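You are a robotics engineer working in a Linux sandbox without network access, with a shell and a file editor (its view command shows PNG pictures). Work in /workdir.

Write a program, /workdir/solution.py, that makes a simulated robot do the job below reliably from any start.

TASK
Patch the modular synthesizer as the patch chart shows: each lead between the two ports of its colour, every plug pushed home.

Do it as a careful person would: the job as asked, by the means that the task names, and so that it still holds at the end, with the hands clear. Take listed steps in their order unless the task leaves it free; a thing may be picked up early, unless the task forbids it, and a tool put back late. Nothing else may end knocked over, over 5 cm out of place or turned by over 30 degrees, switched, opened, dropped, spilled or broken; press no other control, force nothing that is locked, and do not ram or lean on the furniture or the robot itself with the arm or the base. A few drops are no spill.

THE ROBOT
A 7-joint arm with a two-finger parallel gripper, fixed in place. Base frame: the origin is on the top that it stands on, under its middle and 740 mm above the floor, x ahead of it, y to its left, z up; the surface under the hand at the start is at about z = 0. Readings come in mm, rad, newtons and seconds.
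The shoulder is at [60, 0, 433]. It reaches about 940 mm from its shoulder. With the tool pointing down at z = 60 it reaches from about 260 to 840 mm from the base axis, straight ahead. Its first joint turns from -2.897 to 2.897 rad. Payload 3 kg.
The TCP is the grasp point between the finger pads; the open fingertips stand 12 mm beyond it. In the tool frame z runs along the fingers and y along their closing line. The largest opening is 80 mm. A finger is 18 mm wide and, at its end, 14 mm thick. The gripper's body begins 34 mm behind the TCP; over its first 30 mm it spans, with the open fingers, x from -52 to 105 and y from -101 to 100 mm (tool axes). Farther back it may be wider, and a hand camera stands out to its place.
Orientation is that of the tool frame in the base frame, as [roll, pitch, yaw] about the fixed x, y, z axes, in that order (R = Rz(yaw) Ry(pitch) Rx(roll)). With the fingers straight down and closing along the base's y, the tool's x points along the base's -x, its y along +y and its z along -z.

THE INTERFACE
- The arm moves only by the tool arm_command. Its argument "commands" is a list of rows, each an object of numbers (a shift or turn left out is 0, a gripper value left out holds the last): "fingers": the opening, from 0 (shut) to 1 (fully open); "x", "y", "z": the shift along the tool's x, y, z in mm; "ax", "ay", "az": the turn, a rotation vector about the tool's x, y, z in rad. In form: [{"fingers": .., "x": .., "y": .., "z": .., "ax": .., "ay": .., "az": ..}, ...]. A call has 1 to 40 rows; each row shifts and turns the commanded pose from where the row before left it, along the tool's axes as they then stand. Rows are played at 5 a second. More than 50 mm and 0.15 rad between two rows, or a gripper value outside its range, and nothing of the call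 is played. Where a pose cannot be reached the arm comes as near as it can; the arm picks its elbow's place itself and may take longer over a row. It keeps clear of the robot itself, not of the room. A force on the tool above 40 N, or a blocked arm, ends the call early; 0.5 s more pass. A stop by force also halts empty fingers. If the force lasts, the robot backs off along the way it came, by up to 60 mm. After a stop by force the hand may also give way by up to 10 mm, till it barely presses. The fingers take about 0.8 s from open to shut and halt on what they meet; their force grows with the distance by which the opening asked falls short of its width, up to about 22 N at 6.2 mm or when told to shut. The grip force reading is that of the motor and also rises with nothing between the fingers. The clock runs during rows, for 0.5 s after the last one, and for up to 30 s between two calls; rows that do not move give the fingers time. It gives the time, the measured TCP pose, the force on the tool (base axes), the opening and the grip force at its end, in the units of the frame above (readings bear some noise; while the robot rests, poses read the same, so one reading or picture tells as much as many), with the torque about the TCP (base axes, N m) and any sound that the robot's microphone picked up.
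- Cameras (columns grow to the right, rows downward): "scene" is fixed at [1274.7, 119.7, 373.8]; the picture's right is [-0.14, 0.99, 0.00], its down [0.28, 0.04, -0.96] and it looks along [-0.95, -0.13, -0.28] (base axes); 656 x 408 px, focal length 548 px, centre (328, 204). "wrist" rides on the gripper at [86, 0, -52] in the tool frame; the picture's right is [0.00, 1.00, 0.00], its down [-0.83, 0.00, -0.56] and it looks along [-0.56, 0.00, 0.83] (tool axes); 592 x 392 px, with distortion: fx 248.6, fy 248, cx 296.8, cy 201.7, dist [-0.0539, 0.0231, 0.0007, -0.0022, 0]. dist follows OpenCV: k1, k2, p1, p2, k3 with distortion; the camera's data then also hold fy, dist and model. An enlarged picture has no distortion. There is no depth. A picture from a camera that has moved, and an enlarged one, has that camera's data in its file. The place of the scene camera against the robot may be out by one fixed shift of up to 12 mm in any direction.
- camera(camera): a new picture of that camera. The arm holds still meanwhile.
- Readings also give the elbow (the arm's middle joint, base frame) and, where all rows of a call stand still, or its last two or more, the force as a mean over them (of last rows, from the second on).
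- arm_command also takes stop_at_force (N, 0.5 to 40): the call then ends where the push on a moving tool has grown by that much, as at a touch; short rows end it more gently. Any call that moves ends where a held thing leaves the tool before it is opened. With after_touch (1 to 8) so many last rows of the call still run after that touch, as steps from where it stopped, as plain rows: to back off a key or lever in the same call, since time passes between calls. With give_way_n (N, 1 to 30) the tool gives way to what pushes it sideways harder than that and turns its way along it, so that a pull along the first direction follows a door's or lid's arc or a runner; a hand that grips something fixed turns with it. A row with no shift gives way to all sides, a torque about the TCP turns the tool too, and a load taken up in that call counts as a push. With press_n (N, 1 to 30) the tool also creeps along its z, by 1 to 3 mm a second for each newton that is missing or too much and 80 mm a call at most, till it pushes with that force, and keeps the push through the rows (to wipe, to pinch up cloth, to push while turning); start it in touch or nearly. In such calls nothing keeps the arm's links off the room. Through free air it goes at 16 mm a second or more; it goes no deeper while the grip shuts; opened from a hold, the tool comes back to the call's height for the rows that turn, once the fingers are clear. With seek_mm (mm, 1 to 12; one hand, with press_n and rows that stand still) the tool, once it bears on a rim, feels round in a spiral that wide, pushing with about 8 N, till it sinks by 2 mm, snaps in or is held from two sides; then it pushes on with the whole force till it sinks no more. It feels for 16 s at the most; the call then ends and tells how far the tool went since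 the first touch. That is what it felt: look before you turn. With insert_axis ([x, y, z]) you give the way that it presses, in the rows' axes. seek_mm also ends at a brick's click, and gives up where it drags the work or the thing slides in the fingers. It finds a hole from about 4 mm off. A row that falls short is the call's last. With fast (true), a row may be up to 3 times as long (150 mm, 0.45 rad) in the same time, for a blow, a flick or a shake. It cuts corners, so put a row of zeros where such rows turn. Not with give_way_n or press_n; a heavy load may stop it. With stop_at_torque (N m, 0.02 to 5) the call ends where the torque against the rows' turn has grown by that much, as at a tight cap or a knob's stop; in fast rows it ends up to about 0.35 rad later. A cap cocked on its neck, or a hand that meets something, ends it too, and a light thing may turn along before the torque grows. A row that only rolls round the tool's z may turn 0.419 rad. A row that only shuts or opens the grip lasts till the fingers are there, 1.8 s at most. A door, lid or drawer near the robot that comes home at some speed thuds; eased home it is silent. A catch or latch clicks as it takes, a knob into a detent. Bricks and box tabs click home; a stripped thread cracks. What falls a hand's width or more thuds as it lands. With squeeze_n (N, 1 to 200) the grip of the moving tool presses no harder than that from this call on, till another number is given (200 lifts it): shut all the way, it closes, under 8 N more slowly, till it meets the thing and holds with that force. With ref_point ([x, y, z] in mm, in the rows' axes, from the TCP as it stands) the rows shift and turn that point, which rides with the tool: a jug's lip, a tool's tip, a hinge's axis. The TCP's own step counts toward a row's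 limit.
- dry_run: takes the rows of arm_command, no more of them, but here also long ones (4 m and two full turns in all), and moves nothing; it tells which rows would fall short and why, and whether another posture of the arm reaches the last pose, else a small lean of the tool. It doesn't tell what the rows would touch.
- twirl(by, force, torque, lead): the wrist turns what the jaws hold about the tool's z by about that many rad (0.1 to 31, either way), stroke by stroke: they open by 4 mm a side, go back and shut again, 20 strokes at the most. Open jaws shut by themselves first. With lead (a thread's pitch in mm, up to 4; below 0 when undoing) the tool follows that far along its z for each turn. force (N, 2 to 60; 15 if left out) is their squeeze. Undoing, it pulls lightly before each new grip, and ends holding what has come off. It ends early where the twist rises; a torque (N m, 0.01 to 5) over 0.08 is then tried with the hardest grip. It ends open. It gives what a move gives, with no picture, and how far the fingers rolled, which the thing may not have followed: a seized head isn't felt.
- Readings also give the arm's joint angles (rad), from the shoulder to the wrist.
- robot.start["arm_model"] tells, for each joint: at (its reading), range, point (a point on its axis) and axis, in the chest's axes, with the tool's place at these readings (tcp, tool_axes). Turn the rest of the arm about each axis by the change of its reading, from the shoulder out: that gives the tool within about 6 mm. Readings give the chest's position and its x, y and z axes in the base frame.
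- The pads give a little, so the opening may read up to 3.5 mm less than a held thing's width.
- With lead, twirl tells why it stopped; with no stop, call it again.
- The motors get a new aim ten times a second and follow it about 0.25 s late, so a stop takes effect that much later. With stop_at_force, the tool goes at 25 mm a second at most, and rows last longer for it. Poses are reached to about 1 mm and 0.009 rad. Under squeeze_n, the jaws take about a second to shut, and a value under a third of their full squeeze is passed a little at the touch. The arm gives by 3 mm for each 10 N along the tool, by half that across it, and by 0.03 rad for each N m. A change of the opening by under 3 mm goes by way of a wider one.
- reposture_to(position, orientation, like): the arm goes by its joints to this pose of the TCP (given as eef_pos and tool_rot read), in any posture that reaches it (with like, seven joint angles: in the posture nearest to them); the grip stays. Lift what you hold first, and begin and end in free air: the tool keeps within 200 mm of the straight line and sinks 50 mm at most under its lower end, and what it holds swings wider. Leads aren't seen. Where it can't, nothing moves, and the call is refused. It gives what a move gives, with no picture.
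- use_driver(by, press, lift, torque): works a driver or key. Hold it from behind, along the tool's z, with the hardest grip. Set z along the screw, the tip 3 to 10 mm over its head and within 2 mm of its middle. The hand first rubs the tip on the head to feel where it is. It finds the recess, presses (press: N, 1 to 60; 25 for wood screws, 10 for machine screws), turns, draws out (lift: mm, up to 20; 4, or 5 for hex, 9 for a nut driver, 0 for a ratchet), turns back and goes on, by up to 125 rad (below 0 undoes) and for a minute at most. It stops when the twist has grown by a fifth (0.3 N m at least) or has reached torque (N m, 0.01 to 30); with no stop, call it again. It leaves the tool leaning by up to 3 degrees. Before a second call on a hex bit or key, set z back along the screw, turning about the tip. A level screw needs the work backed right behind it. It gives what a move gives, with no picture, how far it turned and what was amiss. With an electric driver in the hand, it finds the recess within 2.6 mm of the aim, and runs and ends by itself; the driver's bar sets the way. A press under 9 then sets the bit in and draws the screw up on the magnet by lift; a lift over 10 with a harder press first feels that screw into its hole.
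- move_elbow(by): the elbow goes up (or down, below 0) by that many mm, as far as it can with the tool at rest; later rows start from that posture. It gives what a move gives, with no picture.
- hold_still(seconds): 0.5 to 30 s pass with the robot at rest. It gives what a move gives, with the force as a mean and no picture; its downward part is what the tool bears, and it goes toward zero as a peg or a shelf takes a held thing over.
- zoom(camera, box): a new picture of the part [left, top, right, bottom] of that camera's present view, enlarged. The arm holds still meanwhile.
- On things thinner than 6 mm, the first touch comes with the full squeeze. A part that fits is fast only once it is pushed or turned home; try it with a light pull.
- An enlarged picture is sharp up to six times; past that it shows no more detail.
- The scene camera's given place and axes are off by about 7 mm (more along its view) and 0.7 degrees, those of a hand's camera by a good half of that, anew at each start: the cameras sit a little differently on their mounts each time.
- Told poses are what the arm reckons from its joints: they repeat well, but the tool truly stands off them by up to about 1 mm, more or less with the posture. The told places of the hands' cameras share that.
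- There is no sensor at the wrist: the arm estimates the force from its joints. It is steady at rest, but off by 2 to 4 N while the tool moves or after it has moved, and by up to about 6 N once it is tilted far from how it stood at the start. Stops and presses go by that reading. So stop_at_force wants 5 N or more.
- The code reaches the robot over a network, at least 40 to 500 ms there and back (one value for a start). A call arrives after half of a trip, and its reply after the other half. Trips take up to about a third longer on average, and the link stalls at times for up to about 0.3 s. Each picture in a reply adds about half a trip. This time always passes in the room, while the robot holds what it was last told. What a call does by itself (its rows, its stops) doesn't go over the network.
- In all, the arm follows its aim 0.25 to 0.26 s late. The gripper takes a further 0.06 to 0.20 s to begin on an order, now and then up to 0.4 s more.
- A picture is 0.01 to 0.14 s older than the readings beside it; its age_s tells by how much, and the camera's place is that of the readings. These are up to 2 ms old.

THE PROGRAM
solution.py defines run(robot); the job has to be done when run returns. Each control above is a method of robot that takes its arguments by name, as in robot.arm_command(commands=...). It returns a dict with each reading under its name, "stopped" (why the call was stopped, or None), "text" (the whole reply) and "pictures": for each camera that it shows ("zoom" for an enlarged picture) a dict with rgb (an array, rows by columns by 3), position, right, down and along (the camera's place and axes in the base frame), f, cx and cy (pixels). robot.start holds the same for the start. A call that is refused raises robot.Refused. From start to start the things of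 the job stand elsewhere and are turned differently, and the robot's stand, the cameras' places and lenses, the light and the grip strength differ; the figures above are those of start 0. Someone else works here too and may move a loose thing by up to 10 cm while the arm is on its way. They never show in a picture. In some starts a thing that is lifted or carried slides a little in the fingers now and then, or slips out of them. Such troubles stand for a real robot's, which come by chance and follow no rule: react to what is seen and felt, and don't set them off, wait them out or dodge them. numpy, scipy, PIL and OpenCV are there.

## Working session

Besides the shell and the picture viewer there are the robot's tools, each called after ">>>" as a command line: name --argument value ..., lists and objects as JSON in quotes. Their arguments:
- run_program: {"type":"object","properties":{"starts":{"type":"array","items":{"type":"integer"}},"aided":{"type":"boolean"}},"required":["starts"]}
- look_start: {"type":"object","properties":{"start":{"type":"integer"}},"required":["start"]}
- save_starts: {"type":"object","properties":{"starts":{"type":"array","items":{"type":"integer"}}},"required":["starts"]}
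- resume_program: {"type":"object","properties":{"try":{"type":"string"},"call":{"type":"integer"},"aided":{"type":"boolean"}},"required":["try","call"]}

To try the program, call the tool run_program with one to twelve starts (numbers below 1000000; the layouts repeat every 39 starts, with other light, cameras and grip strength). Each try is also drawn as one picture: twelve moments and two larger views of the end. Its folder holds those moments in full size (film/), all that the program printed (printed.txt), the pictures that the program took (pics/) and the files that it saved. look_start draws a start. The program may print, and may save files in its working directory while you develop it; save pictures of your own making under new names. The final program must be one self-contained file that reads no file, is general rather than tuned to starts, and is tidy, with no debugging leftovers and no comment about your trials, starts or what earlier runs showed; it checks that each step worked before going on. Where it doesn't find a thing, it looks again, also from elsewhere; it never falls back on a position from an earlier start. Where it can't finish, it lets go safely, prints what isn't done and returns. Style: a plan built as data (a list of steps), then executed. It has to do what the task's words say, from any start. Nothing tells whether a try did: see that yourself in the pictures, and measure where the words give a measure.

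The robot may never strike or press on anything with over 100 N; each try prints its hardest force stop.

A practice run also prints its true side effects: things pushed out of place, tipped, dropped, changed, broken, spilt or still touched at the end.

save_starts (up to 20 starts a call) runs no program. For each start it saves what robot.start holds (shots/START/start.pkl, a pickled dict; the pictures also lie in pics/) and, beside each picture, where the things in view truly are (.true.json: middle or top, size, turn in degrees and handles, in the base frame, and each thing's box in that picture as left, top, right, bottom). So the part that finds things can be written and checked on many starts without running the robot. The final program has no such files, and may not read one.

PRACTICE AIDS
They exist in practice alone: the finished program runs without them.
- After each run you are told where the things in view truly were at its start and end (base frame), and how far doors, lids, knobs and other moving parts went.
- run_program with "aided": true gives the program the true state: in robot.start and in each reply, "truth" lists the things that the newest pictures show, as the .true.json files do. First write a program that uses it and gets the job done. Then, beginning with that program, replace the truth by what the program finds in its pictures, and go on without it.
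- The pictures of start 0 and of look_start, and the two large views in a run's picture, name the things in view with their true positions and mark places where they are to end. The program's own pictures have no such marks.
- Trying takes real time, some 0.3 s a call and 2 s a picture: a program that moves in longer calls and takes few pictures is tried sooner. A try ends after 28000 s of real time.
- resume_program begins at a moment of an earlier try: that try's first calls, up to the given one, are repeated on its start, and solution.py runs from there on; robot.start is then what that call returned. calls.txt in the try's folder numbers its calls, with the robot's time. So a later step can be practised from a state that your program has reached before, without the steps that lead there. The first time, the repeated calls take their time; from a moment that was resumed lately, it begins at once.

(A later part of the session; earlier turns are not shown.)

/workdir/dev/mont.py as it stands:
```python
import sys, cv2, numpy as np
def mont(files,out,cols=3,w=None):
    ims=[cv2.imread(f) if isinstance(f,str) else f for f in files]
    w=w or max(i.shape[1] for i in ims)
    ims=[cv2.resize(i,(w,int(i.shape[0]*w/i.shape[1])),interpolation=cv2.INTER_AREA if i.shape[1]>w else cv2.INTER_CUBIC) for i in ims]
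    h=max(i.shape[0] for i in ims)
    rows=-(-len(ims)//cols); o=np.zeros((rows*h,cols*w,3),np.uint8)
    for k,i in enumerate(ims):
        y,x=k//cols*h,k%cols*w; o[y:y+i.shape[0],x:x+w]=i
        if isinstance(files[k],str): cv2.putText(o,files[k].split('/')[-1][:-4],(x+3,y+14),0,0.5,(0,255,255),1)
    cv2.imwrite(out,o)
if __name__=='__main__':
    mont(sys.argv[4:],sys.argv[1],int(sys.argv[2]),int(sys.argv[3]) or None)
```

```bash
cd /workdir; cat src/e_plan.py src/f_job.py
```

```text
# ---------------------------------------------------------------- room for the hand

def box_surface(low, high, spacing):
    ticks = [np.linspace(a, b, max(2, int(np.ceil((b - a) / spacing)) + 1)) for a, b in zip(low, high)]
    points = np.array(list(itertools.product(*ticks)))
    return points[(np.isclose(points, low) | np.isclose(points, high)).any(1)]


BODY_POINTS = np.vstack([box_surface((x0, -half, z0), (x1, half, z1), 9 if z1 > -100 else 30)
                         for x0, x1, half, z0, z1 in HAND_BOXES])
FINGER_POINTS = np.vstack([box_surface((-FINGER_HALF_WIDTH, y, -37), (FINGER_HALF_WIDTH, y + FINGER_THICKNESS, FINGER_END), 5)
                           for y in (OPENING / 2, -OPENING / 2 - FINGER_THICKNESS)])


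def box_distance(points, low, high):
    beyond = np.maximum(low - points, points - high)
    return np.linalg.norm(np.maximum(beyond, 0), axis=1) + np.minimum(beyond.max(1), 0)


def rod_distance(points, start, end, radius):
    along = np.clip((points - start) @ (end - start) / np.sum((end - start) ** 2), 0, 1)
    return np.linalg.norm(points - start - np.outer(along, end - start), axis=1) - radius


class Room:
    """The rigid things that the hand has to keep clear of."""

    def __init__(self, panel, chart, filled, loose=()):
        self.panel, self.chart = panel, chart
        self.rods = [(spot, spot + UP * (KNOB_HEIGHT - 6), KNOB_RADIUS) for spot in panel.place(knob_spots())]
        self.rods += [(spot, spot + UP * (BODY_LENGTH + 4), BARREL_RADIUS)
                      for spot in (panel.place(jack_spot(port)) for port in filled)]
        self.rods += [(plug.front, plug.front - plug.axis * BARREL_LENGTH, BARREL_RADIUS) for plug in loose]
        self.floor = panel.at[2] - PANEL_HEIGHT + MAT_THICKNESS

    def distance(self, points):
        on_chart = self.chart.local(points)
        gaps = [points[:, 2].min() - self.floor,
                box_distance(self.panel.local(points), CASE_LOW, CASE_HIGH).min(),
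                box_distance(on_chart, np.array([-300, -300, -200]), np.array([300, 260, 4])).min(),
                rod_distance(points, -UP * 100, -UP * 70, 170).min()]
        low = points[points[:, 2] < self.panel.at[2] + 80]
        return min(gaps + [rod_distance(low, *rod).min() for rod in self.rods if len(low)])

    def crowding(self, hand):
        """0 where the hand has ample room, growing as it gets tight, infinite where it would touch."""
        body, fingers = (self.distance(hand.place(points)) for points in (BODY_POINTS, FINGER_POINTS))
        if body < 2 or fingers < 0.5:
            return np.inf
        return (max(0, 14 - body) / 5) ** 2 + (max(0, 5 - fingers) / 5) ** 2


def held_plug(slant, depth):
    """A plug in the tool frame, at `slant` to the fingers, whose corner reaches `depth` past its axis."""
    axis = np.array([np.sin(slant), 0, np.cos(slant)])
    across = np.array([-axis[2], 0, axis[0]])
    corner = np.array([-FINGER_HALF_WIDTH, 0, FINGER_END])
    return Plug(corner - across * depth + axis * (19 - depth / 4), axis)


def hand_holding(held, plug, side):
    """The hand pose at which `held` coincides with `plug`, the hand leaning out to `side` of it."""
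    return Pose(plug.front, axes_from(plug.axis, side)) @ Pose(held.front, axes_from(held.axis, -UP)).inverse()


def grips_for(plug, room):
    """Ways to take hold of a loose plug, as (cost, hand pose, plug in the tool frame)."""
    steep = abs(plug.axis[2]) > 0.8
    upper = unit(UP - plug.axis * plug.axis[2] + 1e-6)
    grips = []
    for slant, roll in itertools.product((40, 43, 48, 54), range(-180, 180, 30) if steep else (0, -10, 10)):
        for depth in (8, 6.5, 5, 4.2, 3.4):
            held = held_plug(np.radians(slant), depth)
            hand = hand_holding(held, plug, turn(plug.axis * np.radians(roll)) @ upper)
            cost = room.crowding(hand)
            if np.isfinite(cost):
                preferred = 43 if abs(plug.axis[2]) < 0.15 else 50
                cost += ((slant - preferred) / 8) ** 2 + (8 - depth) / 4 + (abs(hand.axes[2, 1]) / 0.15) ** 2
                grips.append((cost, hand, held))
                break
    return sorted(grips, key=lambda grip: grip[0])


def approaches_for(held, jack, lean, room):
    """Ways to stand the held plug in the jack, best first, as (cost, azimuth that the hand leans to)."""
    ways = []
    for offset in np.radians(np.arange(-180, 180, 15)):
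        hand = hand_holding(held, Plug(jack, -UP), level(lean + offset))
        cost = room.crowding(hand) + (offset / 0.6) ** 2
        if np.isfinite(cost):
            ways.append((cost, lean + offset))
    return sorted(ways)


# ---------------------------------------------------------------- the job

Step = namedtuple("Step", "action arguments")
TRAVEL_HEIGHT = 290.0


class Job:
    """What is known of the scene, and the actions that the plan's steps name."""

    def __init__(self, robot):
        self.arm = Arm(robot)
        self.panel = self.chart = self.gains = None
        self.patch = {}    # colour -> its two ports
        self.filled = {}   # port -> colour
        self.loose = {}    # colour -> loose plugs as last seen
        self.aim = np.zeros(3)

    def jack(self, port):
        return self.panel.place(jack_spot(port))

    @property
    def backwards(self):
        return azimuth(self.panel.axes[:, 1])

    def room(self, but=None):
        return Room(self.panel, self.chart, self.filled,
                    [plug for colour, plugs in self.loose.items() if colour != but for plug in plugs])

    def travel(self, goal, opening=None, height=TRAVEL_HEIGHT):
        """Go up, over and down to the goal."""
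        start = self.arm.pose
        top = max(height, start.at[2], goal.at[2])
        way = [start.at_height(max(height, start.at[2])), goal.at_height(max(height, goal.at[2])), goal]
        self.arm.move(*[pose for pose, before in zip(way, [start] + way)
                        if pose is goal or np.linalg.norm(pose.at - before.at) > 1], opening=opening)

    # -- survey

    def find_panel(self):
        arm = self.arm
        arm.move(arm.pose.at_height(450), opening=0)
        facing, best = azimuth(arm.pose.at), (0.0, None)
        for offset in np.radians([0, -45, 45, -90, 90]):
            bearing = np.clip(facing + offset, -2.4, 2.4)
            arm.move(Pose(level(bearing) * 370 + UP * 450, hand_axes(bearing + np.pi, 0.1)))
            best = max(best, match_panel(arm.look()), key=lambda match: match[0])
            trace("match", best[0], best[1] and best[1].at)  #DEV
            if best[0] > 0.66:
                break
        if best[0] < 0.5:
            raise Setback("the synthesizer wasn't found")
        arm.move(arm.looking(best[1].at + UP * 330, azimuth(best[1].at) + np.pi))
        view = arm.look()
        score, self.panel = match_panel(view)
        trace("match", score, self.panel and self.panel.at)  #DEV
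        if score < 0.55:
            raise Setback("the synthesizer wasn't found")
        return view

    def survey(self):
        arm = self.arm
        views = [self.find_panel()]
        for eye, swing, pitch in (((0, -70, 290), 0, 0), ((90, -70, 300), 0.25, 0.65), ((0, -20, 330), 0, 0.75),
                                  ((-90, -70, 300), -0.25, 0.65), ((-130, -110, 270), -0.5, 0.15), ((130, -110, 270), 0.5, 0.15)):
            arm.move(arm.looking(self.panel.place(eye), self.backwards + swing, pitch))
            views.append(arm.look())
        for reach in (14, 4):
            self.panel, arm.correction = adjust_panel(views, self.panel, arm.correction, reach)
        self.gains = white_gains(views[:2], self.panel)
        self.chart = find_chart(views[2:5], self.panel)
        readings = []
        for view in views[2:5]:
            try:
                readings.append(read_chart(view, self.chart, self.gains))
            except Setback:
                pass
        if not readings or any(reading != readings[0] for reading in readings):
            raise Setback("the chart couldn't be read")
        self.patch = readings[0]
        for colour in self.patch:
            self.loose[colour] = self.loose_plugs([views[1]] + views[5:], colour)[0]
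            trace(colour, self.patch[colour], [self.panel.local(p.front) for p in self.loose[colour]])  #DEV

    # -- finding loose plugs

    def loose_plugs(self, views, colour):
        taken = [self.jack(port) + UP * 18 for port, owner in self.filled.items() if owner == colour]

        def wanted(points):
            height = points[..., 2] - self.panel.at[2]
            free = [np.linalg.norm(points - spot, axis=-1) > 22 for spot in taken]
            return np.all([height > -PANEL_HEIGHT, height < 70, self.chart.local(points)[..., 2] > 10] + free, axis=0)

        silhouettes = [Silhouette(view, colour, self.gains) for view in views]
        return [plug for plug in find_plugs(silhouettes, wanted) if wanted(middle_of(plug))], silhouettes

    def look_around(self, spot, heading):
        """Three views of the spot from above."""
        views = []
        for ahead, aside, up in ((20, 85, 190), (-45, 0, 235), (20, -85, 190)):
            eye = spot + level(heading) * ahead + level(heading + np.pi / 2) * aside
            eye[2] = self.panel.at[2] + up + (60 if self.panel.local(spot)[1] > -70 else 0)
            pose = self.arm.looking(eye, heading)
            if views:
                self.arm.move(pose)
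            else:
                self.travel(pose, opening=0)
            views.append(self.arm.look())
        return views

    def search(self, colour, spot, heading):
        """The loose plugs of that colour: first where they are expected, then all about the synthesizer."""
        places = [spot] + [self.panel.place([x, y, -46]) for y in (-130, 20) for x in (0, -170, 170)]
        for place in places:
            plugs, silhouettes = self.loose_plugs(self.look_around(place, heading), colour)
            if plugs:
                self.loose[colour] = plugs
                return plugs, silhouettes
        raise Setback(f"no loose {colour} plug was found")

    # -- one plug

    def choose(self, plugs, colour, port, lean, favour):
        room, options = self.room(but=colour), []
        for plug in plugs:
            for cost, hand, held in grips_for(plug, room)[:4]:
                ways = approaches_for(held, self.jack(port), lean, room)
                if ways:
                    options.append((cost + ways[0][0] - favour @ plug.front / 60, plug, hand, held))
        if not options:
            raise Setback(f"the {colour} plug can't be gripped where it lies")
        return min(options, key=lambda option: option[0])[1:]

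    def pick(self, colour, plug, silhouettes, hand, held):
        arm = self.arm
        self.travel(hand.shifted(UP * 70), opening=OPENING, height=190)
        closer, shares = fit_plug(silhouettes + [Silhouette(arm.look(), colour, self.gains)], plug)
        trace("pick", colour, self.panel.local(plug.front), plug.axis @ self.panel.axes, "refit", closer.front - plug.front, shares, "held", held)  #DEV
        if shares[-1] < 0.5:
            raise Setback(f"the {colour} plug has moved")
        hand = hand_holding(held, closer, -hand.axes[:, 2])
        arm.move(hand.shifted(UP * 12), step=25)
        arm.move(hand, step=8)
        snapshot(self, "grip")  #DEV
        arm.fingers(0)
        trace("grip", arm.opening, arm.pose.at - hand.at)  #DEV
        if not 8.3 < arm.opening < 12:
            raise Setback(f"the fingers missed the {colour} plug's barrel")

    def measure(self, colour, held):
        view, hand = self.arm.look_between_fingers(held.front - held.axis * 10)
        held, share = fit_held(Silhouette(view, colour, self.gains), hand, held)
        if share < 0.55 or self.arm.opening < 7:
            raise Setback(f"the {colour} plug isn't in the fingers as it should be")
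        return held

    def insert(self, colour, port, held, side):
        arm, jack = self.arm, self.jack(port)

        def over(height):
            return hand_holding(held, Plug(jack + self.aim + UP * (TIP_LENGTH + height), -UP), side)

        def gap():
            return arm.pose.place(held.front) - jack

        for seek in (4, 5, 7):
            held = self.measure(colour, held)
            arm.move(over(10), step=12)
            arm.move(over(2.5), step=8)
            snapshot(self, "aim")  #DEV
            before = gap()  #DEV
            snapped = arm.press_down(15, seek_mm=seek)
            trace("seek", before @ self.panel.axes, gap() @ self.panel.axes, snapped)  #DEV
            if gap()[2] < 9 and (not snapped or gap()[2] > 0.8):
                snapped |= arm.press_down(24)
                trace("push", gap() @ self.panel.axes, snapped)  #DEV
            if gap()[2] < (2.5 if snapped else 1.0):
                return
            arm.move(arm.pose.shifted(UP * (TIP_LENGTH + 25 - gap()[2])), step=12)
        raise Setback(f"the {colour} plug didn't go home")

    def let_go(self):
        arm = self.arm
        arm.fingers(OPENING)
        arm.move(arm.pose.shifted(-arm.pose.axes[:, 2] * 45), step=15)

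    def plug_in(self, colour, port):
        arm, jack = self.arm, self.jack(port)
        other = next(p for p in self.patch[colour] if p != port)
        first = other not in self.filled
        forwards = -level(self.backwards)
        lean = self.backwards if first else self.backwards + np.pi
        if first:
            spot = np.mean([middle_of(p) for p in self.loose[colour]] or [self.panel.place([0, -100, -46])], axis=0)
        else:
            spot = self.jack(other) + forwards * 170
        plugs, silhouettes = self.search(colour, spot, lean)
        plug, hand, held = self.choose(plugs, colour, port, lean, unit(jack - self.jack(other)) * first)
        self.pick(colour, plug, silhouettes, hand, held)
        ways = approaches_for(held, jack, lean, self.room(but=colour))
        side = level(ways[0][1])
        trace("approach", [(round(c, 1), round(np.degrees(wrapped(a - self.backwards)))) for c, a in ways[:4]])  #DEV

        def tip_at(offset):
            return hand_holding(held, Plug(jack + offset + UP * TIP_LENGTH, -UP), side)

        if first:
            arm.move(arm.pose.at_height(200), tip_at(forwards * 190 + UP * 145), step=25)
            arm.move(tip_at(forwards * 190 + UP * 75), tip_at(forwards * 70 + UP * 35), tip_at(UP * 25), step=15)
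        else:
            arm.move(arm.pose.shifted(UP * 70 + unit((self.jack(other) - plug.front) * [1, 1, 0]) * 15),
                     tip_at(forwards * 60 + UP * 45), tip_at(UP * 25), step=18)
        self.insert(colour, port, held, side)
        self.filled[port] = colour
        self.loose[colour] = []
        snapshot(self, "in")  #DEV
        self.let_go()
        arm.move(arm.pose.at_height(TRAVEL_HEIGHT))
        arm.raise_elbow()
        snapshot(self, "done")  #DEV

    def park(self):
        self.travel(Pose(self.panel.place([0, -120, 280]), hand_axes(azimuth(self.panel.at) + np.pi, 0)))

    def recover(self):
        self.arm.fingers(OPENING)
        self.arm.move(self.arm.pose.shifted(-self.arm.pose.axes[:, 2] * 30), step=15)


def build_plan(patch):
    """Work from the right end to the left, each lead's back-row plug first."""
    plan = []
    for colour, ports in sorted(patch.items(), key=lambda item: (-item[1][1].column, ORDER * item[1][0].column)):
        for port in sorted(ports, key=lambda port: (-port.row, port.column * (-ORDER if port.row else 1))):
            plan.append(Step("plug_in", (colour, port)))
    return plan + [Step("park", ())]


def attempt(job, step, tries=3):
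    for _ in range(tries):
        try:
            trace("STEP", step, job.arm.state["clock"])  #DEV
            return getattr(job, step.action)(*step.arguments) or True
        except Setback as setback:
            trace("SETBACK", setback)  #DEV
            snapshot(job, "setback")  #DEV
            job.recover()
    return False


def run(robot):
    job = Job(robot)
    if not attempt(job, Step("survey", ())):
        print("not done: survey")
        return
    for step in build_plan(job.patch):
        if not attempt(job, step):
            print("not done:", step)
            break
```

```bash
cd /workdir; cat dev/hooks.py dev/build.sh dev/offline.py dev/kin.py dev/lay.py; tail -20 src/f_job.py; ls runs/014_start13 runs/014_start13/pics | head -120
```

```text
# ---- development hooks
import time, traceback
np.set_printoptions(precision=2, suppress=True, linewidth=200)
_lines = []; _count = [0]; _t0 = time.time()
def trace(*a):
    _lines.append(" ".join(str(round(float(x), 3) if isinstance(x, (float, np.floating)) else x) for x in a).replace("array", "").replace("np.float64", ""))
    open("log.txt", "w").write("\n".join(_lines) + "\n")
def snapshot(job, name):
    if name not in SNAPS or job.panel is None: return
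    r = job.arm.robot; pic = r.start["pictures"]["scene"]; P = job.panel.place([0, -50, 20]); d = P - pic["position"]; H, W = pic["rgb"].shape[:2]
    z = d @ pic["along"]; u = pic["cx"] + pic["f"] * (d @ pic["right"]) / z; v = pic["cy"] + pic["f"] * (d @ pic["down"]) / z
    w = min(W, 520 * pic["f"] / z); h = w * H / W; u = np.clip(u, w / 2, W - w / 2); v = np.clip(v, h / 2, H - h / 2)
    im = r.zoom(camera="scene", box=[float(x) for x in (u - w / 2, v - h / 2, u + w / 2, v + h / 2)])["pictures"]["zoom"]["rgb"]
    _count[0] += 1; cv2.imwrite("s%02d_%s.png" % (_count[0], name), im[:, :, ::-1]); trace("snap", _count[0], name)
_run = run
def run(robot):
    global ORDER
    ORDER = 1 if int(abs(robot.start["eef_pos"][0]) * 10) % 2 else -1
    trace("ORDER", ORDER)
    try: _run(robot)
    except Exception: trace(traceback.format_exc())
    trace("real time", time.time() - _t0)
#!/bin/bash
# dev/build.sh dev "snap names" | final
cd /workdir
if [ "$1" = final ]; then cat src/[a-z]_*.py | grep -v '#DEV$' > solution.py
else cat src/[a-z]_*.py dev/hooks.py > solution.py; echo "SNAPS = '$2'.split()" >> solution.py; fi
python3 -c "import ast;ast.parse(open('solution.py').read())" && wc -l solution.py
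import sys,glob,json,pickle,os,time
import numpy as np,cv2
np.set_printoptions(precision=2,suppress=True,linewidth=170)
def trace(*a): print(*[round(float(x),3) if isinstance(x,(float,np.floating)) else x for x in a])
exec(''.join(open(f).read() for f in sorted(glob.glob('/workdir/src/[a-z]_*.py'))))
def pic(f):
    if f.endswith('.pkl'): return pickle.load(open(f,'rb'))['pic']
    p=json.load(open(f[:-4]+'.json')); p['rgb']=cv2.imread(f)[:,:,::-1].copy(); return p
sys.path.insert(0,'/workdir/dev')
from lay import layout
def draw(sils,plugs,name='view/m.png',half=40,k=5,centres=None):
    rows=[]
    for j,p in enumerate(plugs):
        row=[]
        for s in sils:
            c=s.view.project(middle_of(p))[0]; M=np.array([[k,0,k*(half-c[0])],[0,k,k*(half-c[1])]],float)
            im=cv2.warpAffine(s.view.rgb,M,(2*half*k,2*half*k),flags=cv2.INTER_CUBIC)[:,:,::-1].copy()
            M2=np.array([[k/2,0,k*(half-c[0])-k/4],[0,k/2,k*(half-c[1])-k/4]],float); f=cv2.warpAffine(s.field,M2,im.shape[:2],borderValue=-9)
            cs,_=cv2.findContours((f>0).astype(np.uint8),cv2.RETR_LIST,cv2.CHAIN_APPROX_NONE); cv2.drawContours(im,cs,-1,(255,255,255),1)
            P,cl=outline(p,s.view.pose.at)
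            for u in s.view.project(P[cl])[0]: cv2.circle(im,tuple(int(round(t)) for t in (u-c+half)*k),2,(0,0,0),-1)
            row.append(im)
        rows.append(np.hstack(row))
    cv2.imwrite(name,np.vstack(rows))
import numpy as np,pickle
from scipy.spatial.transform import Rotation as Rot
np.set_printoptions(precision=2,suppress=True,linewidth=200)
Z=np.array([0,0,1.])
def unit(v): v=np.asarray(v,float); return v/np.linalg.norm(v)
def frame(z,x):
    z=unit(z); x=unit(np.asarray(x,float)-z*np.dot(x,z)); return np.column_stack([x,np.cross(z,x),z])
class K:
    def __init__(s,st):
        m=st['arm_model']; s.at=np.array(m['at']); s.lim=np.array(m['range']); c=np.array(st['chest position']); s.pt=np.array(m['point'])+c; s.ax=np.array(m['axis']); s.tcp=np.array(m['tcp'])+c; s.R=np.array(m['tool_axes']).T
    def fk(s,q):
        Rs=Rot.from_rotvec(s.ax*(q-s.at)[:,None]).as_matrix(); R=np.eye(3); t=np.zeros(3); P=[];A=[]
        for i in range(7):
            P.append(R@s.pt[i]+t); A.append(R@s.ax[i]); t=t+R@(s.pt[i]-Rs[i]@s.pt[i]); R=R@Rs[i]
        return R@s.tcp+t,R@s.R,np.array(P),np.array(A)
    def jac(s,q):
        p,R,P,A=s.fk(q); return p,R,np.vstack([np.cross(A,p-P).T/300,A.T])
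    def ik(s,q,p,R,n=100):
        q=q.copy()
        for _ in range(n):
            p0,R0,J=s.jac(q); e=np.r_[(p-p0)/300,Rot.from_matrix(R@R0.T).as_rotvec()]
            if np.linalg.norm(e)<1e-4: break
            e*=min(1,0.1/np.linalg.norm(e)); q+=J.T@np.linalg.solve(J@J.T+1e-5*np.eye(6),e)
        return q
    def swivel(s,q,d):
        p,R,J=s.jac(q); n=np.linalg.svd(J)[2][-1]; n*=np.sign(n[2]); return s.ik(q+n*d,p,R)
if __name__=='__main__':
    st=pickle.load(open('shots/0/start.pkl','rb')); k=K(st); q0=np.array([0,0,0,2.3,0,.8,0])
    for y0 in (-95,110):
      for th,az in ((50,90),(50,130),(42,90),(42,130)):
        h=np.array([np.cos(np.radians(az)),np.sin(np.radians(az)),0]); t=np.radians(th)
        q=k.ik(q0,np.array([550,y0,200.]),frame(-Z,h)); R=frame(-h*np.sin(t)-Z*np.cos(t),h); q=k.ik(q,np.array([550,y0,80.]),R)
        print('y',y0,'th',th,'az',az)
        for d in (-1,1):
            r=q
            for i in range(13):
                if i%4==0 and (i or d<0): print('   ',r,k.fk(r)[2][3].round())
                r=k.swivel(r,0.2*d)
import json,glob,pickle,numpy as np
U=dict(yellow=-220,blue=-132,purple=-44,red=44,green=132,orange=220)
def layout(s):
    P={};yaw=None
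    for f in glob.glob('/workdir/shots/%d/**/*.true.json'%s,recursive=True):
        for x in json.load(open(f))['things']:
            if x['name'].endswith(' plug'): P.setdefault(x['name'].split()[0],set()).add(tuple(x['centre']))
    C={k:np.mean(list(v),0) for k,v in P.items() if len(v)==2}
    ks=list(C); A=np.array([[1,U[k]] for k in ks]); sol=np.linalg.lstsq(A,np.array([C[k][:2] for k in ks]),rcond=None)[0]
    u=sol[1]/np.linalg.norm(sol[1]); v=np.array([-u[1],u[0]]); o=sol[0]+85*v
    return np.r_[o,57.],np.array([[u[0],v[0],0],[u[1],v[1],0],[0,0,1]])
if __name__=='__main__':
    for s in range(39):
        try:
            o,F=layout(s); st=pickle.load(open('/workdir/shots/%d/start.pkl'%s,'rb'))
            print(s,o.round(),'v yaw %.0f'%np.degrees(np.arctan2(F[1,1],F[0,1])),'base in panel',(-o@F).round()[:2],'tcp',((np.array(st['eef_pos'])-o)@F).round(), 'az diff %.0f'%np.degrees(np.arctan2(o[1],o[0])-np.arctan2(st['eef_pos'][1],st['eef_pos'][0])))
        except Exception as e: print(s,e)
    for _ in range(tries):
        try:
            trace("STEP", step, job.arm.state["clock"])  #DEV
            return getattr(job, step.action)(*step.arguments) or True
        except Setback as setback:
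            trace("SETBACK", setback)  #DEV
            snapshot(job, "setback")  #DEV
            job.recover()
    return False


def run(robot):
    job = Job(robot)
    if not attempt(job, Step("survey", ())):
        print("not done: survey")
        return
    for step in build_plan(job.patch):
        if not attempt(job, step):
            print("not done:", step)
            break
runs/014_start13:
calls.txt
film
film.png
log.txt
pics
printed.txt
s01_grip.png
s02_setback.png
s03_grip.png
s04_in.png
s05_done.png
s06_grip.png
s07_setback.png
solution.py

runs/014_start13/pics:
000_scene.json
000_scene.png
000_wrist.json
000_wrist.png
003_wrist.json
003_wrist.png
006_wrist.json
006_wrist.png
008_wrist.json
008_wrist.png
011_wrist.json
011_wrist.png
013_wrist.json
013_wrist.png
016_wrist.json
016_wrist.png
018_wrist.json
018_wrist.png
021_wrist.json
021_wrist.png
024_wrist.json
024_wrist.png
026_wrist.json
026_wrist.png
028_wrist.json
028_wrist.png
031_wrist.json
031_wrist.png
034_zoom.json
034_zoom.png
040_zoom.json
040_zoom.png
042_zoom.json
042_zoom.png
047_wrist.json
047_wrist.png
049_wrist.json
049_wrist.png
051_wrist.json
051_wrist.png
054_wrist.json
054_wrist.png
057_zoom.json
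057_zoom.png
063_zoom.json
063_zoom.png
068_zoom.json
068_zoom.png
073_zoom.json
073_zoom.png
076_wrist.json
076_wrist.png
078_wrist.json
078_wrist.png
080_wrist.json
080_wrist.png
083_wrist.json
083_wrist.png
085_wrist.json
085_wrist.png
087_wrist.json
087_wrist.png
090_wrist.json
090_wrist.png
093_zoom.json
093_zoom.png
097_zoom.json
097_zoom.png
```

```bash
cd /workdir; for s in 0 6 10 13; do echo == $s; grep -v '  cand\|  move' runs/014_start$s/log.txt | cut -c1-260; done
```

```text
== 0
ORDER -1
STEP Step(action='survey', arguments=()) 0.0
match 0.867 [ 494. -112.   57.]
match 0.733 [ 494. -110.   57.]
adjust [10, 12, 8, 4, 8, 12, 12] [-1.88 -1.2  -0.96] [-6.39 -1.77 -2.24] [ 494.32 -113.82   57.12   -3.14] 0.266
adjust [10, 12, 8, 4, 8, 12, 12] [-1.9  -1.2  -0.97] [-6.39 -1.71 -2.26] [ 494.32 -113.83   57.13    3.14] 0.236
chart 852 714 [ 29.12 219.63 109.65] [-0.08 -0.86  0.5 ]
read 62.6 259.0 [('r', 241, 164), ('r', 179, 164), ('o', 491, 164), ('y', 241, 207), ('y', 366, 164), ('g', 178, 207), ('g', 303, 164), ('b', 304, 207), ('b', 428, 164), ('p', 366, 207), ('p', 491, 207)]
read 62.4 259.0 [('r', 241, 164), ('r', 179, 164), ('o', 429, 207), ('o', 491, 164), ('y', 241, 207), ('y', 366, 164), ('g', 179, 207), ('g', 304, 164), ('b', 304, 207), ('b', 429, 164), ('p', 491, 207), ('p', 366, 207)]
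read 62.4 259.0 [('r', 179, 164), ('r', 241, 164), ('y', 241, 207), ('y', 366, 164), ('g', 179, 207), ('g', 304, 164), ('b', 304, 207), ('b', 429, 164), ('p', 366, 207), ('p', 491, 207)]
red (Port(column=0, row=0), Port(column=1, row=0)) [([ 22.07, -74.35, -41.36]), ([ 66.12, -74.25, -41.31])]
orange (Port(column=4, row=1), Port(column=5, row=0)) [([242.52, -74.26, -41.4 ]), ([198.41, -74.46, -41.23])]
yellow (Port(column=1, row=1), Port(column=3, row=0)) [([-199.1 ,  -74.42,  -42.74]), ([-241.3 ,  -74.36,  -39.51])]
green (Port(column=0, row=1), Port(column=2, row=0)) [([154.03, -74.08, -40.99]), ([110.14, -74.01, -40.75])]
blue (Port(column=2, row=1), Port(column=4, row=0)) [([-110.14,  -74.42,  -40.63]), ([-154.4 ,  -74.19,  -41.23])]
purple (Port(column=3, row=1), Port(column=5, row=1)) [([-22.12, -74.22, -40.69]), ([-66.05, -74.37, -41.1 ])]
STEP Step(action='plug_in', arguments=('orange', Port(column=4, row=1))) 25.0
SETBACK a pose is out of reach
snap 1 setback
Traceback (most recent call last):
  File "solution.py", line 917, in attempt
    return getattr(job, step.action)(*step.arguments) or True
           ~~~~~~~~~~~~~~~~~~~~~~~~~^^^^^^^^^^^^^^^^^
  File "solution.py", line 871, in plug_in
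    plugs, silhouettes = self.search(colour, spot, lean)
                         ~~~~~~~~~~~^^^^^^^^^^^^^^^^^^^^
  File "solution.py", line 789, in search
    plugs, silhouettes = self.loose_plugs(self.look_around(place, heading), colour)
                                          ~~~~~~~~~~~~~~~~^^^^^^^^^^^^^^^^
  File "solution.py", line 781, in look_around
    self.travel(pose, opening=0)
    ~~~~~~~~~~~^^^^^^^^^^^^^^^^^
  File "solution.py", line 708, in travel
    self.arm.move(*[pose for pose, before in zip(way, [start] + way)
    ~~~~~~~~~~~~~^^^^^^^^^^^^^^^^^^^^^^^^^^^^^^^^^^^^^^^^^^^^^^^^^^^
  File "solution.py", line 541, in move
    raise Setback("a pose is out of reach")
<run_path>.Setback: a pose is out of reach

During handling of the above exception, another exception occurred:

Traceback (most recent call last):
  File "solution.py", line 955, in run
    try: _run(robot)
         ~~~~^^^^^^^
  File "solution.py", line 931, in run
    if not attempt(job, step):
           ~~~~~~~^^^^^^^^^^^
  File "solution.py", line 921, in attempt
    job.recover()
    ~~~~~~~~~~~^^
  File "solution.py", line 901, in recover
    self.arm.move(self.arm.pose.shifted(-self.arm.pose.axes[:, 2] * 30), step=15)
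    ~~~~~~~~~~~~~^^^^^^^^^^^^^^^^^^^^^^^^^^^^^^^^^^^^^^^^^^^^^^^^^^^^^^^^^^^^^^^^
  File "solution.py", line 541, in move
    raise Setback("a pose is out of reach")
<run_path>.Setback: a pose is out of reach

real time 50.236
== 6
ORDER 1
STEP Step(action='survey', arguments=()) 0.0
match 0.89 [486.  -8.  57.]
match 0.815 [490. -10.  57.]
adjust [10, 12, 7, 7, 12, 12] [ 1.58 -0.02  4.94] [-3.92  6.11  1.68] [491.86  -4.94  56.16   3.12] 0.408
adjust [10, 12, 7, 7, 12, 12] [ 1.58 -0.01  4.97] [-3.91  6.09  1.66] [491.87  -4.97  56.13   3.12] 0.411
chart 937 829 [ 40.72 211.95 108.1 ] [ 0.02 -0.86  0.5 ]
read 62.8 260.5 [('y', 263, 208), ('y', 388, 166), ('g', 200, 208), ('b', 326, 208), ('b', 451, 166), ('p', 514, 209), ('p', 389, 208)]
read 62.8 260.0 [('r', 200, 165), ('y', 263, 208), ('y', 388, 165), ('g', 200, 208), ('g', 325, 165), ('b', 326, 208), ('b', 451, 165), ('p', 388, 208), ('p', 513, 208)]
read 62.8 260.0 [('r', 200, 165), ('r', 263, 165), ('y', 263, 208), ('y', 388, 165), ('g', 200, 208), ('b', 326, 208), ('b', 451, 165), ('p', 388, 208), ('p', 513, 208)]
SETBACK the chart couldn't be read
snap 1 setback
STEP Step(action='survey', arguments=()) 27.9
match 0.874 [490.  -4.  57.]
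match 0.829 [492.  -6.  57.]
adjust [10, 12, 7, 3, 7, 12, 12] [1.65 1.22 5.21] [-0.53  6.63  0.91] [491.65  -4.74  56.28   3.12] 0.281
adjust [10, 12, 7, 3, 7, 12, 12] [1.65 1.25 5.22] [-0.46  6.64  0.93] [491.65  -4.73  56.27   3.12] 0.291
chart 983 879 [ 44.59 211.6  108.95] [ 0.02 -0.87  0.5 ]
read 62.8 260.0 [('r', 259, 165), ('y', 259, 208), ('y', 384, 165), ('g', 196, 208), ('b', 322, 208), ('b', 447, 165), ('p', 509, 208), ('p', 384, 208)]
read 62.6 260.0 [('r', 259, 165), ('r', 197, 165), ('y', 259, 208), ('y', 384, 165), ('g', 196, 208), ('g', 321, 165), ('b', 322, 208), ('b', 447, 165), ('p', 509, 208), ('p', 384, 208)]
read 62.6 260.0 [('r', 259, 165), ('r', 197, 165), ('y', 259, 208), ('y', 384, 165), ('g', 196, 208), ('g', 321, 165), ('b', 322, 208), ('b', 447, 165), ('p', 384, 208), ('p', 509, 208)]
SETBACK the chart couldn't be read
snap 2 setback
STEP Step(action='survey', arguments=()) 57.5
match 0.869 [490.  -4.  57.]
match 0.827 [492.  -4.  57.]
adjust [10, 12, 7, 4, 8, 12, 12] [1.26 1.27 4.72] [ 0.1   8.53 -0.11] [491.42  -4.43  56.98   3.12] 0.286
adjust [10, 12, 7, 4, 8, 12, 12] [1.28 1.25 4.71] [ 0.05  8.5  -0.12] [491.41  -4.43  56.98   3.12] 0.297
chart 986 872 [ 49.43 211.05 108.94] [ 0.02 -0.87  0.5 ]
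read 62.6 260.0 [('r', 254, 165), ('r', 192, 165), ('o', 504, 166), ('y', 254, 208), ('y', 379, 165), ('g', 191, 208), ('g', 317, 165), ('b', 317, 208), ('b', 442, 166), ('p', 504, 209), ('p', 379, 208)]
read 62.6 259.833 [('r', 254, 165), ('r', 192, 165), ('o', 442, 208), ('o', 504, 166), ('y', 254, 208), ('y', 379, 165), ('g', 192, 207), ('g', 317, 165), ('b', 317, 208), ('b', 441, 166), ('p', 504, 209), ('p', 379, 208)]
read 62.6 260.0 [('r', 192, 165), ('r', 254, 165), ('y', 254, 208), ('y', 379, 165), ('g', 192, 207), ('b', 317, 208), ('b', 441, 166), ('p', 503, 209), ('p', 379, 208)]
red (Port(column=0, row=0), Port(column=1, row=0)) [([ 21.7 , -74.23, -40.97]), ([ 65.73, -74.37, -40.89])]
orange (Port(column=4, row=1), Port(column=5, row=0)) [([245.84, -75.3 , -45.48]), ([198.04, -75.07, -41.12])]
yellow (Port(column=1, row=1), Port(column=3, row=0)) [([-199.24,  -73.89,  -41.94]), ([-247.03,  -74.04,  -47.6 ])]
green (Port(column=0, row=1), Port(column=2, row=0)) [([153.73, -74.66, -40.65]), ([109.81, -74.58, -40.91])]
blue (Port(column=2, row=1), Port(column=4, row=0)) [([-154.91,  -74.11,  -42.66]), ([-110.58,  -74.19,  -41.97])]
purple (Port(column=3, row=1), Port(column=5, row=1)) [([-22.32, -74.36, -41.63]), ([-66.48, -74.32, -42.59])]
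STEP Step(action='plug_in', arguments=('purple', Port(column=5, row=1))) 83.3
pick purple [-22.3  -73.92 -41.44] [-0.    1.    0.01] refit [ 0.11 -0.03 -0.02] [1. 1. 1. 1.] held Plug(front=([ 5.86,  0.  , 22.96]), axis=([0.68, 0.  , 0.73]))
snap 3 grip
grip 9.6 [-0.35  0.27 -0.41]
approach [((2.0), -45), ((3.0), -60), ((4.2), 45), ((4.8), -75)]
held [-0.02 -0.74 -0.24] -1.831 20 0.65 0.173
press 15 {'seek_mm': 4} stopped in row 3: it sank and bears again, or is held from two sides; the commanded pose is now the measured one ['the tool went since the first touch: [-0.4, 0.2, -12.9]', 'heard: snap']
seek [-0.12  0.2  17.34] [-1.15 -0.77 -0.64] True
snap 4 in
SETBACK a pose is out of reach
snap 5 setback
STOP stopped in row 1: the arm was blocked (forearm on something outside); the commanded pose is now the measured one [317.5 -48.5 179. ]
Traceback (most recent call last):
  File "solution.py", line 917, in attempt
    return getattr(job, step.action)(*step.arguments) or True
           ~~~~~~~~~~~~~~~~~~~~~~~~~^^^^^^^^^^^^^^^^^
  File "solution.py", line 892, in plug_in
    arm.move(arm.pose.at_height(TRAVEL_HEIGHT))
    ~~~~~~~~^^^^^^^^^^^^^^^^^^^^^^^^^^^^^^^^^^^
  File "solution.py", line 541, in move
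    raise Setback("a pose is out of reach")
<run_path>.Setback: a pose is out of reach

During handling of the above exception, another exception occurred:

Traceback (most recent call last):
  File "solution.py", line 955, in run
    try: _run(robot)
         ~~~~^^^^^^^
  File "solution.py", line 931, in run
    if not attempt(job, step):
           ~~~~~~~^^^^^^^^^^^
  File "solution.py", line 921, in attempt
    job.recover()
    ~~~~~~~~~~~^^
  File "solution.py", line 901, in recover
    self.arm.move(self.arm.pose.shifted(-self.arm.pose.axes[:, 2] * 30), step=15)
    ~~~~~~~~~~~~~^^^^^^^^^^^^^^^^^^^^^^^^^^^^^^^^^^^^^^^^^^^^^^^^^^^^^^^^^^^^^^^^
  File "solution.py", line 537, in move
    raise Setback(f"a move was stopped ({self.state['stopped']})")
<run_path>.Setback: a move was stopped (stopped in row 1: the arm was blocked (forearm on something outside); the commanded pose is now the measured one)

real time 201.727
== 10
ORDER -1
STEP Step(action='survey', arguments=()) 0.0
match 0.895 [506. 114.  57.]
match 0.803 [504. 114.  57.]
adjust [11, 12, 9, 3, 7, 12, 12] [-1.79 -1.77 -8.5 ] [ 5.3  -3.21  5.01] [501.09 110.64  57.35   0.  ] 0.204
adjust [11, 12, 9, 3, 7, 12, 12] [-1.84 -1.78 -8.51] [ 5.31 -3.1   5.04] [501.08 110.57  57.35   0.  ] 0.256
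chart 1081 915 [ 40.42 218.8   99.49] [-0.09 -0.86  0.5 ]
read 62.8 270.0 [('b', 311, 218), ('b', 437, 175), ('p', 374, 218), ('p', 499, 218)]
read 62.6 270.0 [('g', 311, 175), ('b', 311, 218), ('b', 436, 175), ('p', 374, 218), ('p', 499, 218)]
read 62.6 270.0 [('r', 186, 175), ('g', 186, 218), ('b', 311, 218), ('p', 374, 218), ('p', 499, 218)]
SETBACK the chart couldn't be read
snap 1 setback
STEP Step(action='survey', arguments=()) 30.2
match 0.863 [500. 110.  57.]
match 0.823 [500. 110.  57.]
adjust [11, 12, 7, 4, 7, 12, 12] [-1.92 -1.29 -8.14] [ 6.54 -2.98  5.78] [500.99 110.49  57.17  -0.  ] 0.278
adjust [11, 12, 7, 4, 7, 12, 12] [-1.9  -1.31 -8.15] [ 6.49 -3.02  5.81] [500.99 110.48  57.18  -0.  ] 0.299
chart 1043 895 [ 46.17 218.77 102.47] [-0.09 -0.86  0.5 ]
read 62.4 267.0 [('g', 181, 215), ('b', 306, 215), ('b', 430, 173), ('p', 368, 215), ('p', 493, 215)]
read 62.6 267.0 [('b', 306, 215), ('p', 368, 215), ('p', 493, 215)]
read 62.4 267.0 [('b', 306, 215), ('p', 368, 215), ('p', 493, 215)]
SETBACK the chart couldn't be read
snap 2 setback
STEP Step(action='survey', arguments=()) 65.2
match 0.865 [500. 110.  57.]
match 0.828 [500. 110.  57.]
adjust [11, 12, 7, 4, 7, 12, 12] [-2.09 -1.69 -7.99] [ 5.13 -2.59  6.35] [500.98 110.58  56.92  -0.  ] 0.344
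adjust [11, 12, 7, 4, 7, 12, 12] [-2.07 -1.72 -7.99] [ 5.08 -2.65  6.36] [500.97 110.59  56.92  -0.  ] 0.373
chart 1051 905 [ 40.67 220.48 103.17] [-0.09 -0.86  0.5 ]
read 62.6 266.0 [('g', 311, 171), ('b', 311, 214), ('b', 436, 171), ('p', 499, 214), ('p', 374, 214)]
read 62.6 266.0 [('b', 311, 214), ('b', 436, 171), ('p', 374, 214), ('p', 499, 214)]
read 62.6 266.0 [('r', 186, 171), ('g', 186, 214), ('g', 311, 171), ('b', 311, 214), ('b', 436, 171), ('p', 374, 214), ('p', 498, 214)]
SETBACK the chart couldn't be read
snap 3 setback
real time 127.291
== 13
ORDER -1
STEP Step(action='survey', arguments=()) 0.0
match 0.871 [362. 354.  57.]
match 0.753 [364. 352.  57.]
adjust [10, 12, 7, 4, 9, 12, 12] [ 1.79 -1.21  0.71] [ 5.84 -6.99  6.25] [360.58 350.16  57.13  -2.34] 0.254
adjust [10, 12, 7, 4, 9, 12, 12] [ 1.78 -1.16  0.73] [ 5.95 -6.92  6.28] [360.57 350.17  57.11  -2.34] 0.242
chart 817 696 [ 34.7  218.07 112.99] [ 0.03 -0.87  0.5 ]
read 62.2 255.0 [('r', 262, 161), ('r', 200, 161), ('o', 450, 203), ('o', 511, 161), ('y', 262, 203), ('y', 387, 161), ('g', 200, 203), ('g', 324, 161), ('b', 325, 204), ('b', 449, 161), ('p', 387, 204), ('p', 512, 203)]
read 62.2 255.0 [('r', 262, 161), ('r', 200, 160), ('o', 449, 203), ('o', 511, 161), ('y', 262, 203), ('y', 386, 161), ('g', 200, 203), ('g', 325, 160), ('b', 324, 203), ('b', 449, 160), ('p', 511, 203), ('p', 387, 203)]
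read 62.2 255.0 [('r', 262, 160), ('r', 200, 160), ('y', 262, 203), ('y', 387, 160), ('g', 200, 203), ('g', 325, 160), ('b', 325, 203), ('b', 449, 160), ('p', 387, 203), ('p', 511, 203)]
red (Port(column=0, row=0), Port(column=1, row=0)) [([ 65.91, -74.1 , -40.65]), ([ 21.89, -74.3 , -40.72])]
orange (Port(column=4, row=1), Port(column=5, row=0)) [([242.28, -74.18, -41.61]), ([198.5 , -74.8 , -42.91])]
yellow (Port(column=1, row=1), Port(column=3, row=0)) [([-197.47,  -74.44,  -39.06]), ([-240.96,  -74.52,  -39.18])]
green (Port(column=0, row=1), Port(column=2, row=0)) [([153.87, -74.15, -40.53]), ([109.91, -74.11, -40.42])]
blue (Port(column=2, row=1), Port(column=4, row=0)) [([-153.91,  -74.46,  -40.22]), ([-109.91,  -74.29,  -40.57])]
purple (Port(column=3, row=1), Port(column=5, row=1)) []
STEP Step(action='plug_in', arguments=('orange', Port(column=4, row=1))) 26.4
pick orange [197.85 -73.9  -40.1 ] [-0.    1.    0.03] refit [-0.05 -0.04 -0.04] [1.   1.   1.   0.96] held Plug(front=([ 5.76,  0.  , 23.05]), axis=([0.64, 0.  , 0.77]))
snap 1 grip
grip 9.7 [ 0.09 -0.21  0.35]
approach [((2.3), -45), ((2.3), 45), ((4.9), -75), ((6.3), -60)]
held [ 0.01 -0.12  0.03] 0.159 20 0.25 0.928
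SETBACK the orange plug isn't in the fingers as it should be
snap 2 setback
STEP Step(action='plug_in', arguments=('orange', Port(column=4, row=1))) 67.4
pick orange [ 73.79 -19.45   5.26] [ 0.47  0.88 -0.02] refit [-0.31 -0.36  0.46] [0.93 0.89 0.95 0.96] held Plug(front=([ 5.27,  0.  , 23.72]), axis=([0.64, 0.  , 0.77]))
snap 3 grip
grip 9.5 [-0.8  -0.24 -0.14]
approach [((2.2), -45), ((2.2), 45), ((4.8), -75), ((5.8), -60)]
held [0.72 0.67 1.17] 0.918 20 0.55 0.276
press 15 {'seek_mm': 4} stopped in row 3: it sank and bears again, or is held from two sides; the commanded pose is now the measured one ['the tool went since the first touch: [0.1, -0.9, -5.9]', 'heard: snap']
seek [ 0.27  0.47 16.25] [0.29 0.29 0.19] True
snap 4 in
snap 5 done
STEP Step(action='plug_in', arguments=('orange', Port(column=5, row=0))) 112.9
pick orange [ 42.11 -88.2  -36.55] [ 0.23 -0.7  -0.68] refit [-0.07 -0.11 -0.27] [1.   1.   1.   0.96] held Plug(front=([ 8.99,  0.  , 17.43]), axis=([0.74, 0.  , 0.67]))
snap 6 grip
grip 9.7 [-0.05 -0.1   0.28]
approach [((0.2), -180), ((0.4), 165), ((0.4), -165), ((1.0), 150)]
SETBACK a pose is out of reach
snap 7 setback
Traceback (most recent call last):
  File "solution.py", line 917, in attempt
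    return getattr(job, step.action)(*step.arguments) or True
           ~~~~~~~~~~~~~~~~~~~~~~~~~^^^^^^^^^^^^^^^^^
  File "solution.py", line 885, in plug_in
    arm.move(arm.pose.shifted(UP * 70 + unit((self.jack(other) - plug.front) * [1, 1, 0]) * 15),
    ~~~~~~~~^^^^^^^^^^^^^^^^^^^^^^^^^^^^^^^^^^^^^^^^^^^^^^^^^^^^^^^^^^^^^^^^^^^^^^^^^^^^^^^^^^^^
  File "solution.py", line 541, in move
    raise Setback("a pose is out of reach")
<run_path>.Setback: a pose is out of reach

During handling of the above exception, another exception occurred:

Traceback (most recent call last):
  File "solution.py", line 955, in run
    try: _run(robot)
         ~~~~^^^^^^^
  File "solution.py", line 931, in run
    if not attempt(job, step):
           ~~~~~~~^^^^^^^^^^^
  File "solution.py", line 921, in attempt
    job.recover()
    ~~~~~~~~~~~^^
  File "solution.py", line 901, in recover
    self.arm.move(self.arm.pose.shifted(-self.arm.pose.axes[:, 2] * 30), step=15)
    ~~~~~~~~~~~~~^^^^^^^^^^^^^^^^^^^^^^^^^^^^^^^^^^^^^^^^^^^^^^^^^^^^^^^^^^^^^^^^
  File "solution.py", line 541, in move
    raise Setback("a pose is out of reach")
<run_path>.Setback: a pose is out of reach

real time 247.641
```

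```bash
cd /workdir; python3 dev/mont.py view/m.png 3 1800 runs/014_start13/s0*.png start0/pics/000_scene.png; python3 dev/lay.py
```

```text
0 [ 495. -114.   57.] v yaw -90 base in panel [ 495. -114.] tcp [ 32. 193. 258.] az diff 21
1 [ 285. -426.   57.] v yaw -137 base in panel [506. -80.] tcp [  90. -121.  306.] az diff -15
2 [498. -58.  57.] v yaw -90 base in panel [498. -57.] tcp [ 229. -346.  307.] az diff -54
3 [  45. -484.   57.] v yaw 180 base in panel [484.  48.] tcp [  27. -178.  314.] az diff -21
4 [507.  99.  57.] v yaw 89 base in panel [-505. -109.] tcp [ -27. -167.  317.] az diff 19
5 [493.  -0.  57.] v yaw -89 base in panel [493.  -9.] tcp [ 149. -425.  262.] az diff -52
6 [491.  -3.  57.] v yaw -91 base in panel [491.   6.] tcp [  8.  72. 241.] az diff 8
7 [504.  -2.  57.] v yaw -91 base in panel [504.   8.] tcp [ 42. 153. 249.] az diff 18
8 [ 495. -114.   57.] v yaw -90 base in panel [ 495. -114.] tcp [ 120. -421.  214.] az diff -52
9 [515.   0.  57.] v yaw 91 base in panel [-515.    6.] tcp [-203. -405.  272.] az diff 52
10 [500. 111.  57.] v yaw 90 base in panel [-500. -111.] tcp [ 16.   6. 231.] az diff -0
11 [509.  99.  57.] v yaw 90 base in panel [-509. -101.] tcp [-146. -444.  250.] az diff 55
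12 [488.   8.  57.] v yaw -90 base in panel [488.   8.] tcp [  4. 161. 271.] az diff 19
13 [361. 350.  57.] v yaw -44 base in panel [502. -17.] tcp [ 49. -37. 215.] az diff -4
14 [ 507. -105.   57.] v yaw -88 base in panel [ 504. -118.] tcp [ 67.  76. 219.] az diff 11
15 [485.   5.  57.] v yaw -91 base in panel [485.  15.] tcp [ 13.  91. 227.] az diff 11
16 [488.  12.  57.] v yaw -90 base in panel [488.  14.] tcp [ 35. 156. 263.] az diff 19
17 [495. -14.  57.] v yaw -90 base in panel [495. -14.] tcp [-21.  -7. 281.] az diff -1
18 [505.  -6.  57.] v yaw -89 base in panel [505. -11.] tcp [  88. -355.  292.] az diff -41
19 [504.  98.  57.] v yaw 89 base in panel [-503. -105.] tcp [ -32. -221.  262.] az diff 26
20 [316. 389.  57.] v yaw -46 base in panel [498.  57.] tcp [ 89. -74. 242.] az diff -11
21 [319. 389.  57.] v yaw -43 base in panel [502.  36.] tcp [ -19. -158.  280.] az diff -16
22 [499. -10.  57.] v yaw -91 base in panel [499.  -3.] tcp [ 179. -379.  220.] az diff -50
23 [346. 342.  57.] v yaw -46 base in panel [487.   8.] tcp [-44.  13. 232.] az diff 1
24 [453. -45.  57.] v yaw -89 base in panel [452. -56.] tcp [  -8. -116.  314.] az diff -14
25 [ 504. -100.   57.] v yaw -88 base in panel [ 501. -115.] tcp [  21. -151.  238.] az diff -17
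26 [495. -64.  57.] v yaw -90 base in panel [495. -64.] tcp [   1. -211.  302.] az diff -24
27 [321. 380.  57.] v yaw -44 base in panel [496.  31.] tcp [ -3. 109. 210.] az diff 12
28 [500.  -8.  57.] v yaw -91 base in panel [500.   1.] tcp [  11. -220.  254.] az diff -24
29 [ 490. -107.   57.] v yaw -89 base in panel [ 489. -113.] tcp [ -26. -112.  267.] az diff -13
30 [325. 376.  57.] v yaw -45 base in panel [495.  36.] tcp [ 20. 116. 210.] az diff 14
31 [499. -45.  57.] v yaw -91 base in panel [500. -40.] tcp [ 27.  -7. 258.] az diff -1
32 [490.  -9.  57.] v yaw -91 base in panel [490.  -3.] tcp [ -50. -110.  234.] az diff -12
33 [497.  92.  57.] v yaw -90 base in panel [497.  92.] tcp [  98. -257.  244.] az diff -31
34 [495. -64.  57.] v yaw -90 base in panel [495. -64.] tcp [ 10. -64. 257.] az diff -7
35 [ 359. -356.   57.] v yaw -133 base in panel [505. -15.] tcp [ 46.  17. 269.] az diff 2
36 [ 499. -102.   57.] v yaw -89 base in panel [ 496. -115.] tcp [ -39. -147.  289.] az diff -16
37 [488. -59.  57.] v yaw -91 base in panel [489. -53.] tcp [  22. -185.  266.] az diff -22
38 [ 317. -324.   57.] v yaw -136 base in panel [453.   2.] tcp [ 137. -366.  209.] az diff -49
```

View /workdir/view/m.png

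```text
read_image /workdir/view/m.png failed: ret.returncode=1, ret.stderr=b'convert: the picture is 5400x3357 pixels; each side may be at most 4096\n'
```

```bash
cd /workdir; cat dev/mont.py; python3 dev/mont.py view/m.png 3 600 runs/014_start13/s0*.png start0/pics/000_scene.png
```

```text
import sys, cv2, numpy as np
def mont(files,out,cols=3,w=None):
    ims=[cv2.imread(f) if isinstance(f,str) else f for f in files]
    w=w or max(i.shape[1] for i in ims)
    ims=[cv2.resize(i,(w,int(i.shape[0]*w/i.shape[1])),interpolation=cv2.INTER_AREA if i.shape[1]>w else cv2.INTER_CUBIC) for i in ims]
    h=max(i.shape[0] for i in ims)
    rows=-(-len(ims)//cols); o=np.zeros((rows*h,cols*w,3),np.uint8)
    for k,i in enumerate(ims):
        y,x=k//cols*h,k%cols*w; o[y:y+i.shape[0],x:x+w]=i
        if isinstance(files[k],str): cv2.putText(o,files[k].split('/')[-1][:-4],(x+3,y+14),0,0.5,(0,255,255),1)
    cv2.imwrite(out,o)
if __name__=='__main__':
    mont(sys.argv[4:],sys.argv[1],int(sys.argv[2]),int(sys.argv[3]) or None)
```

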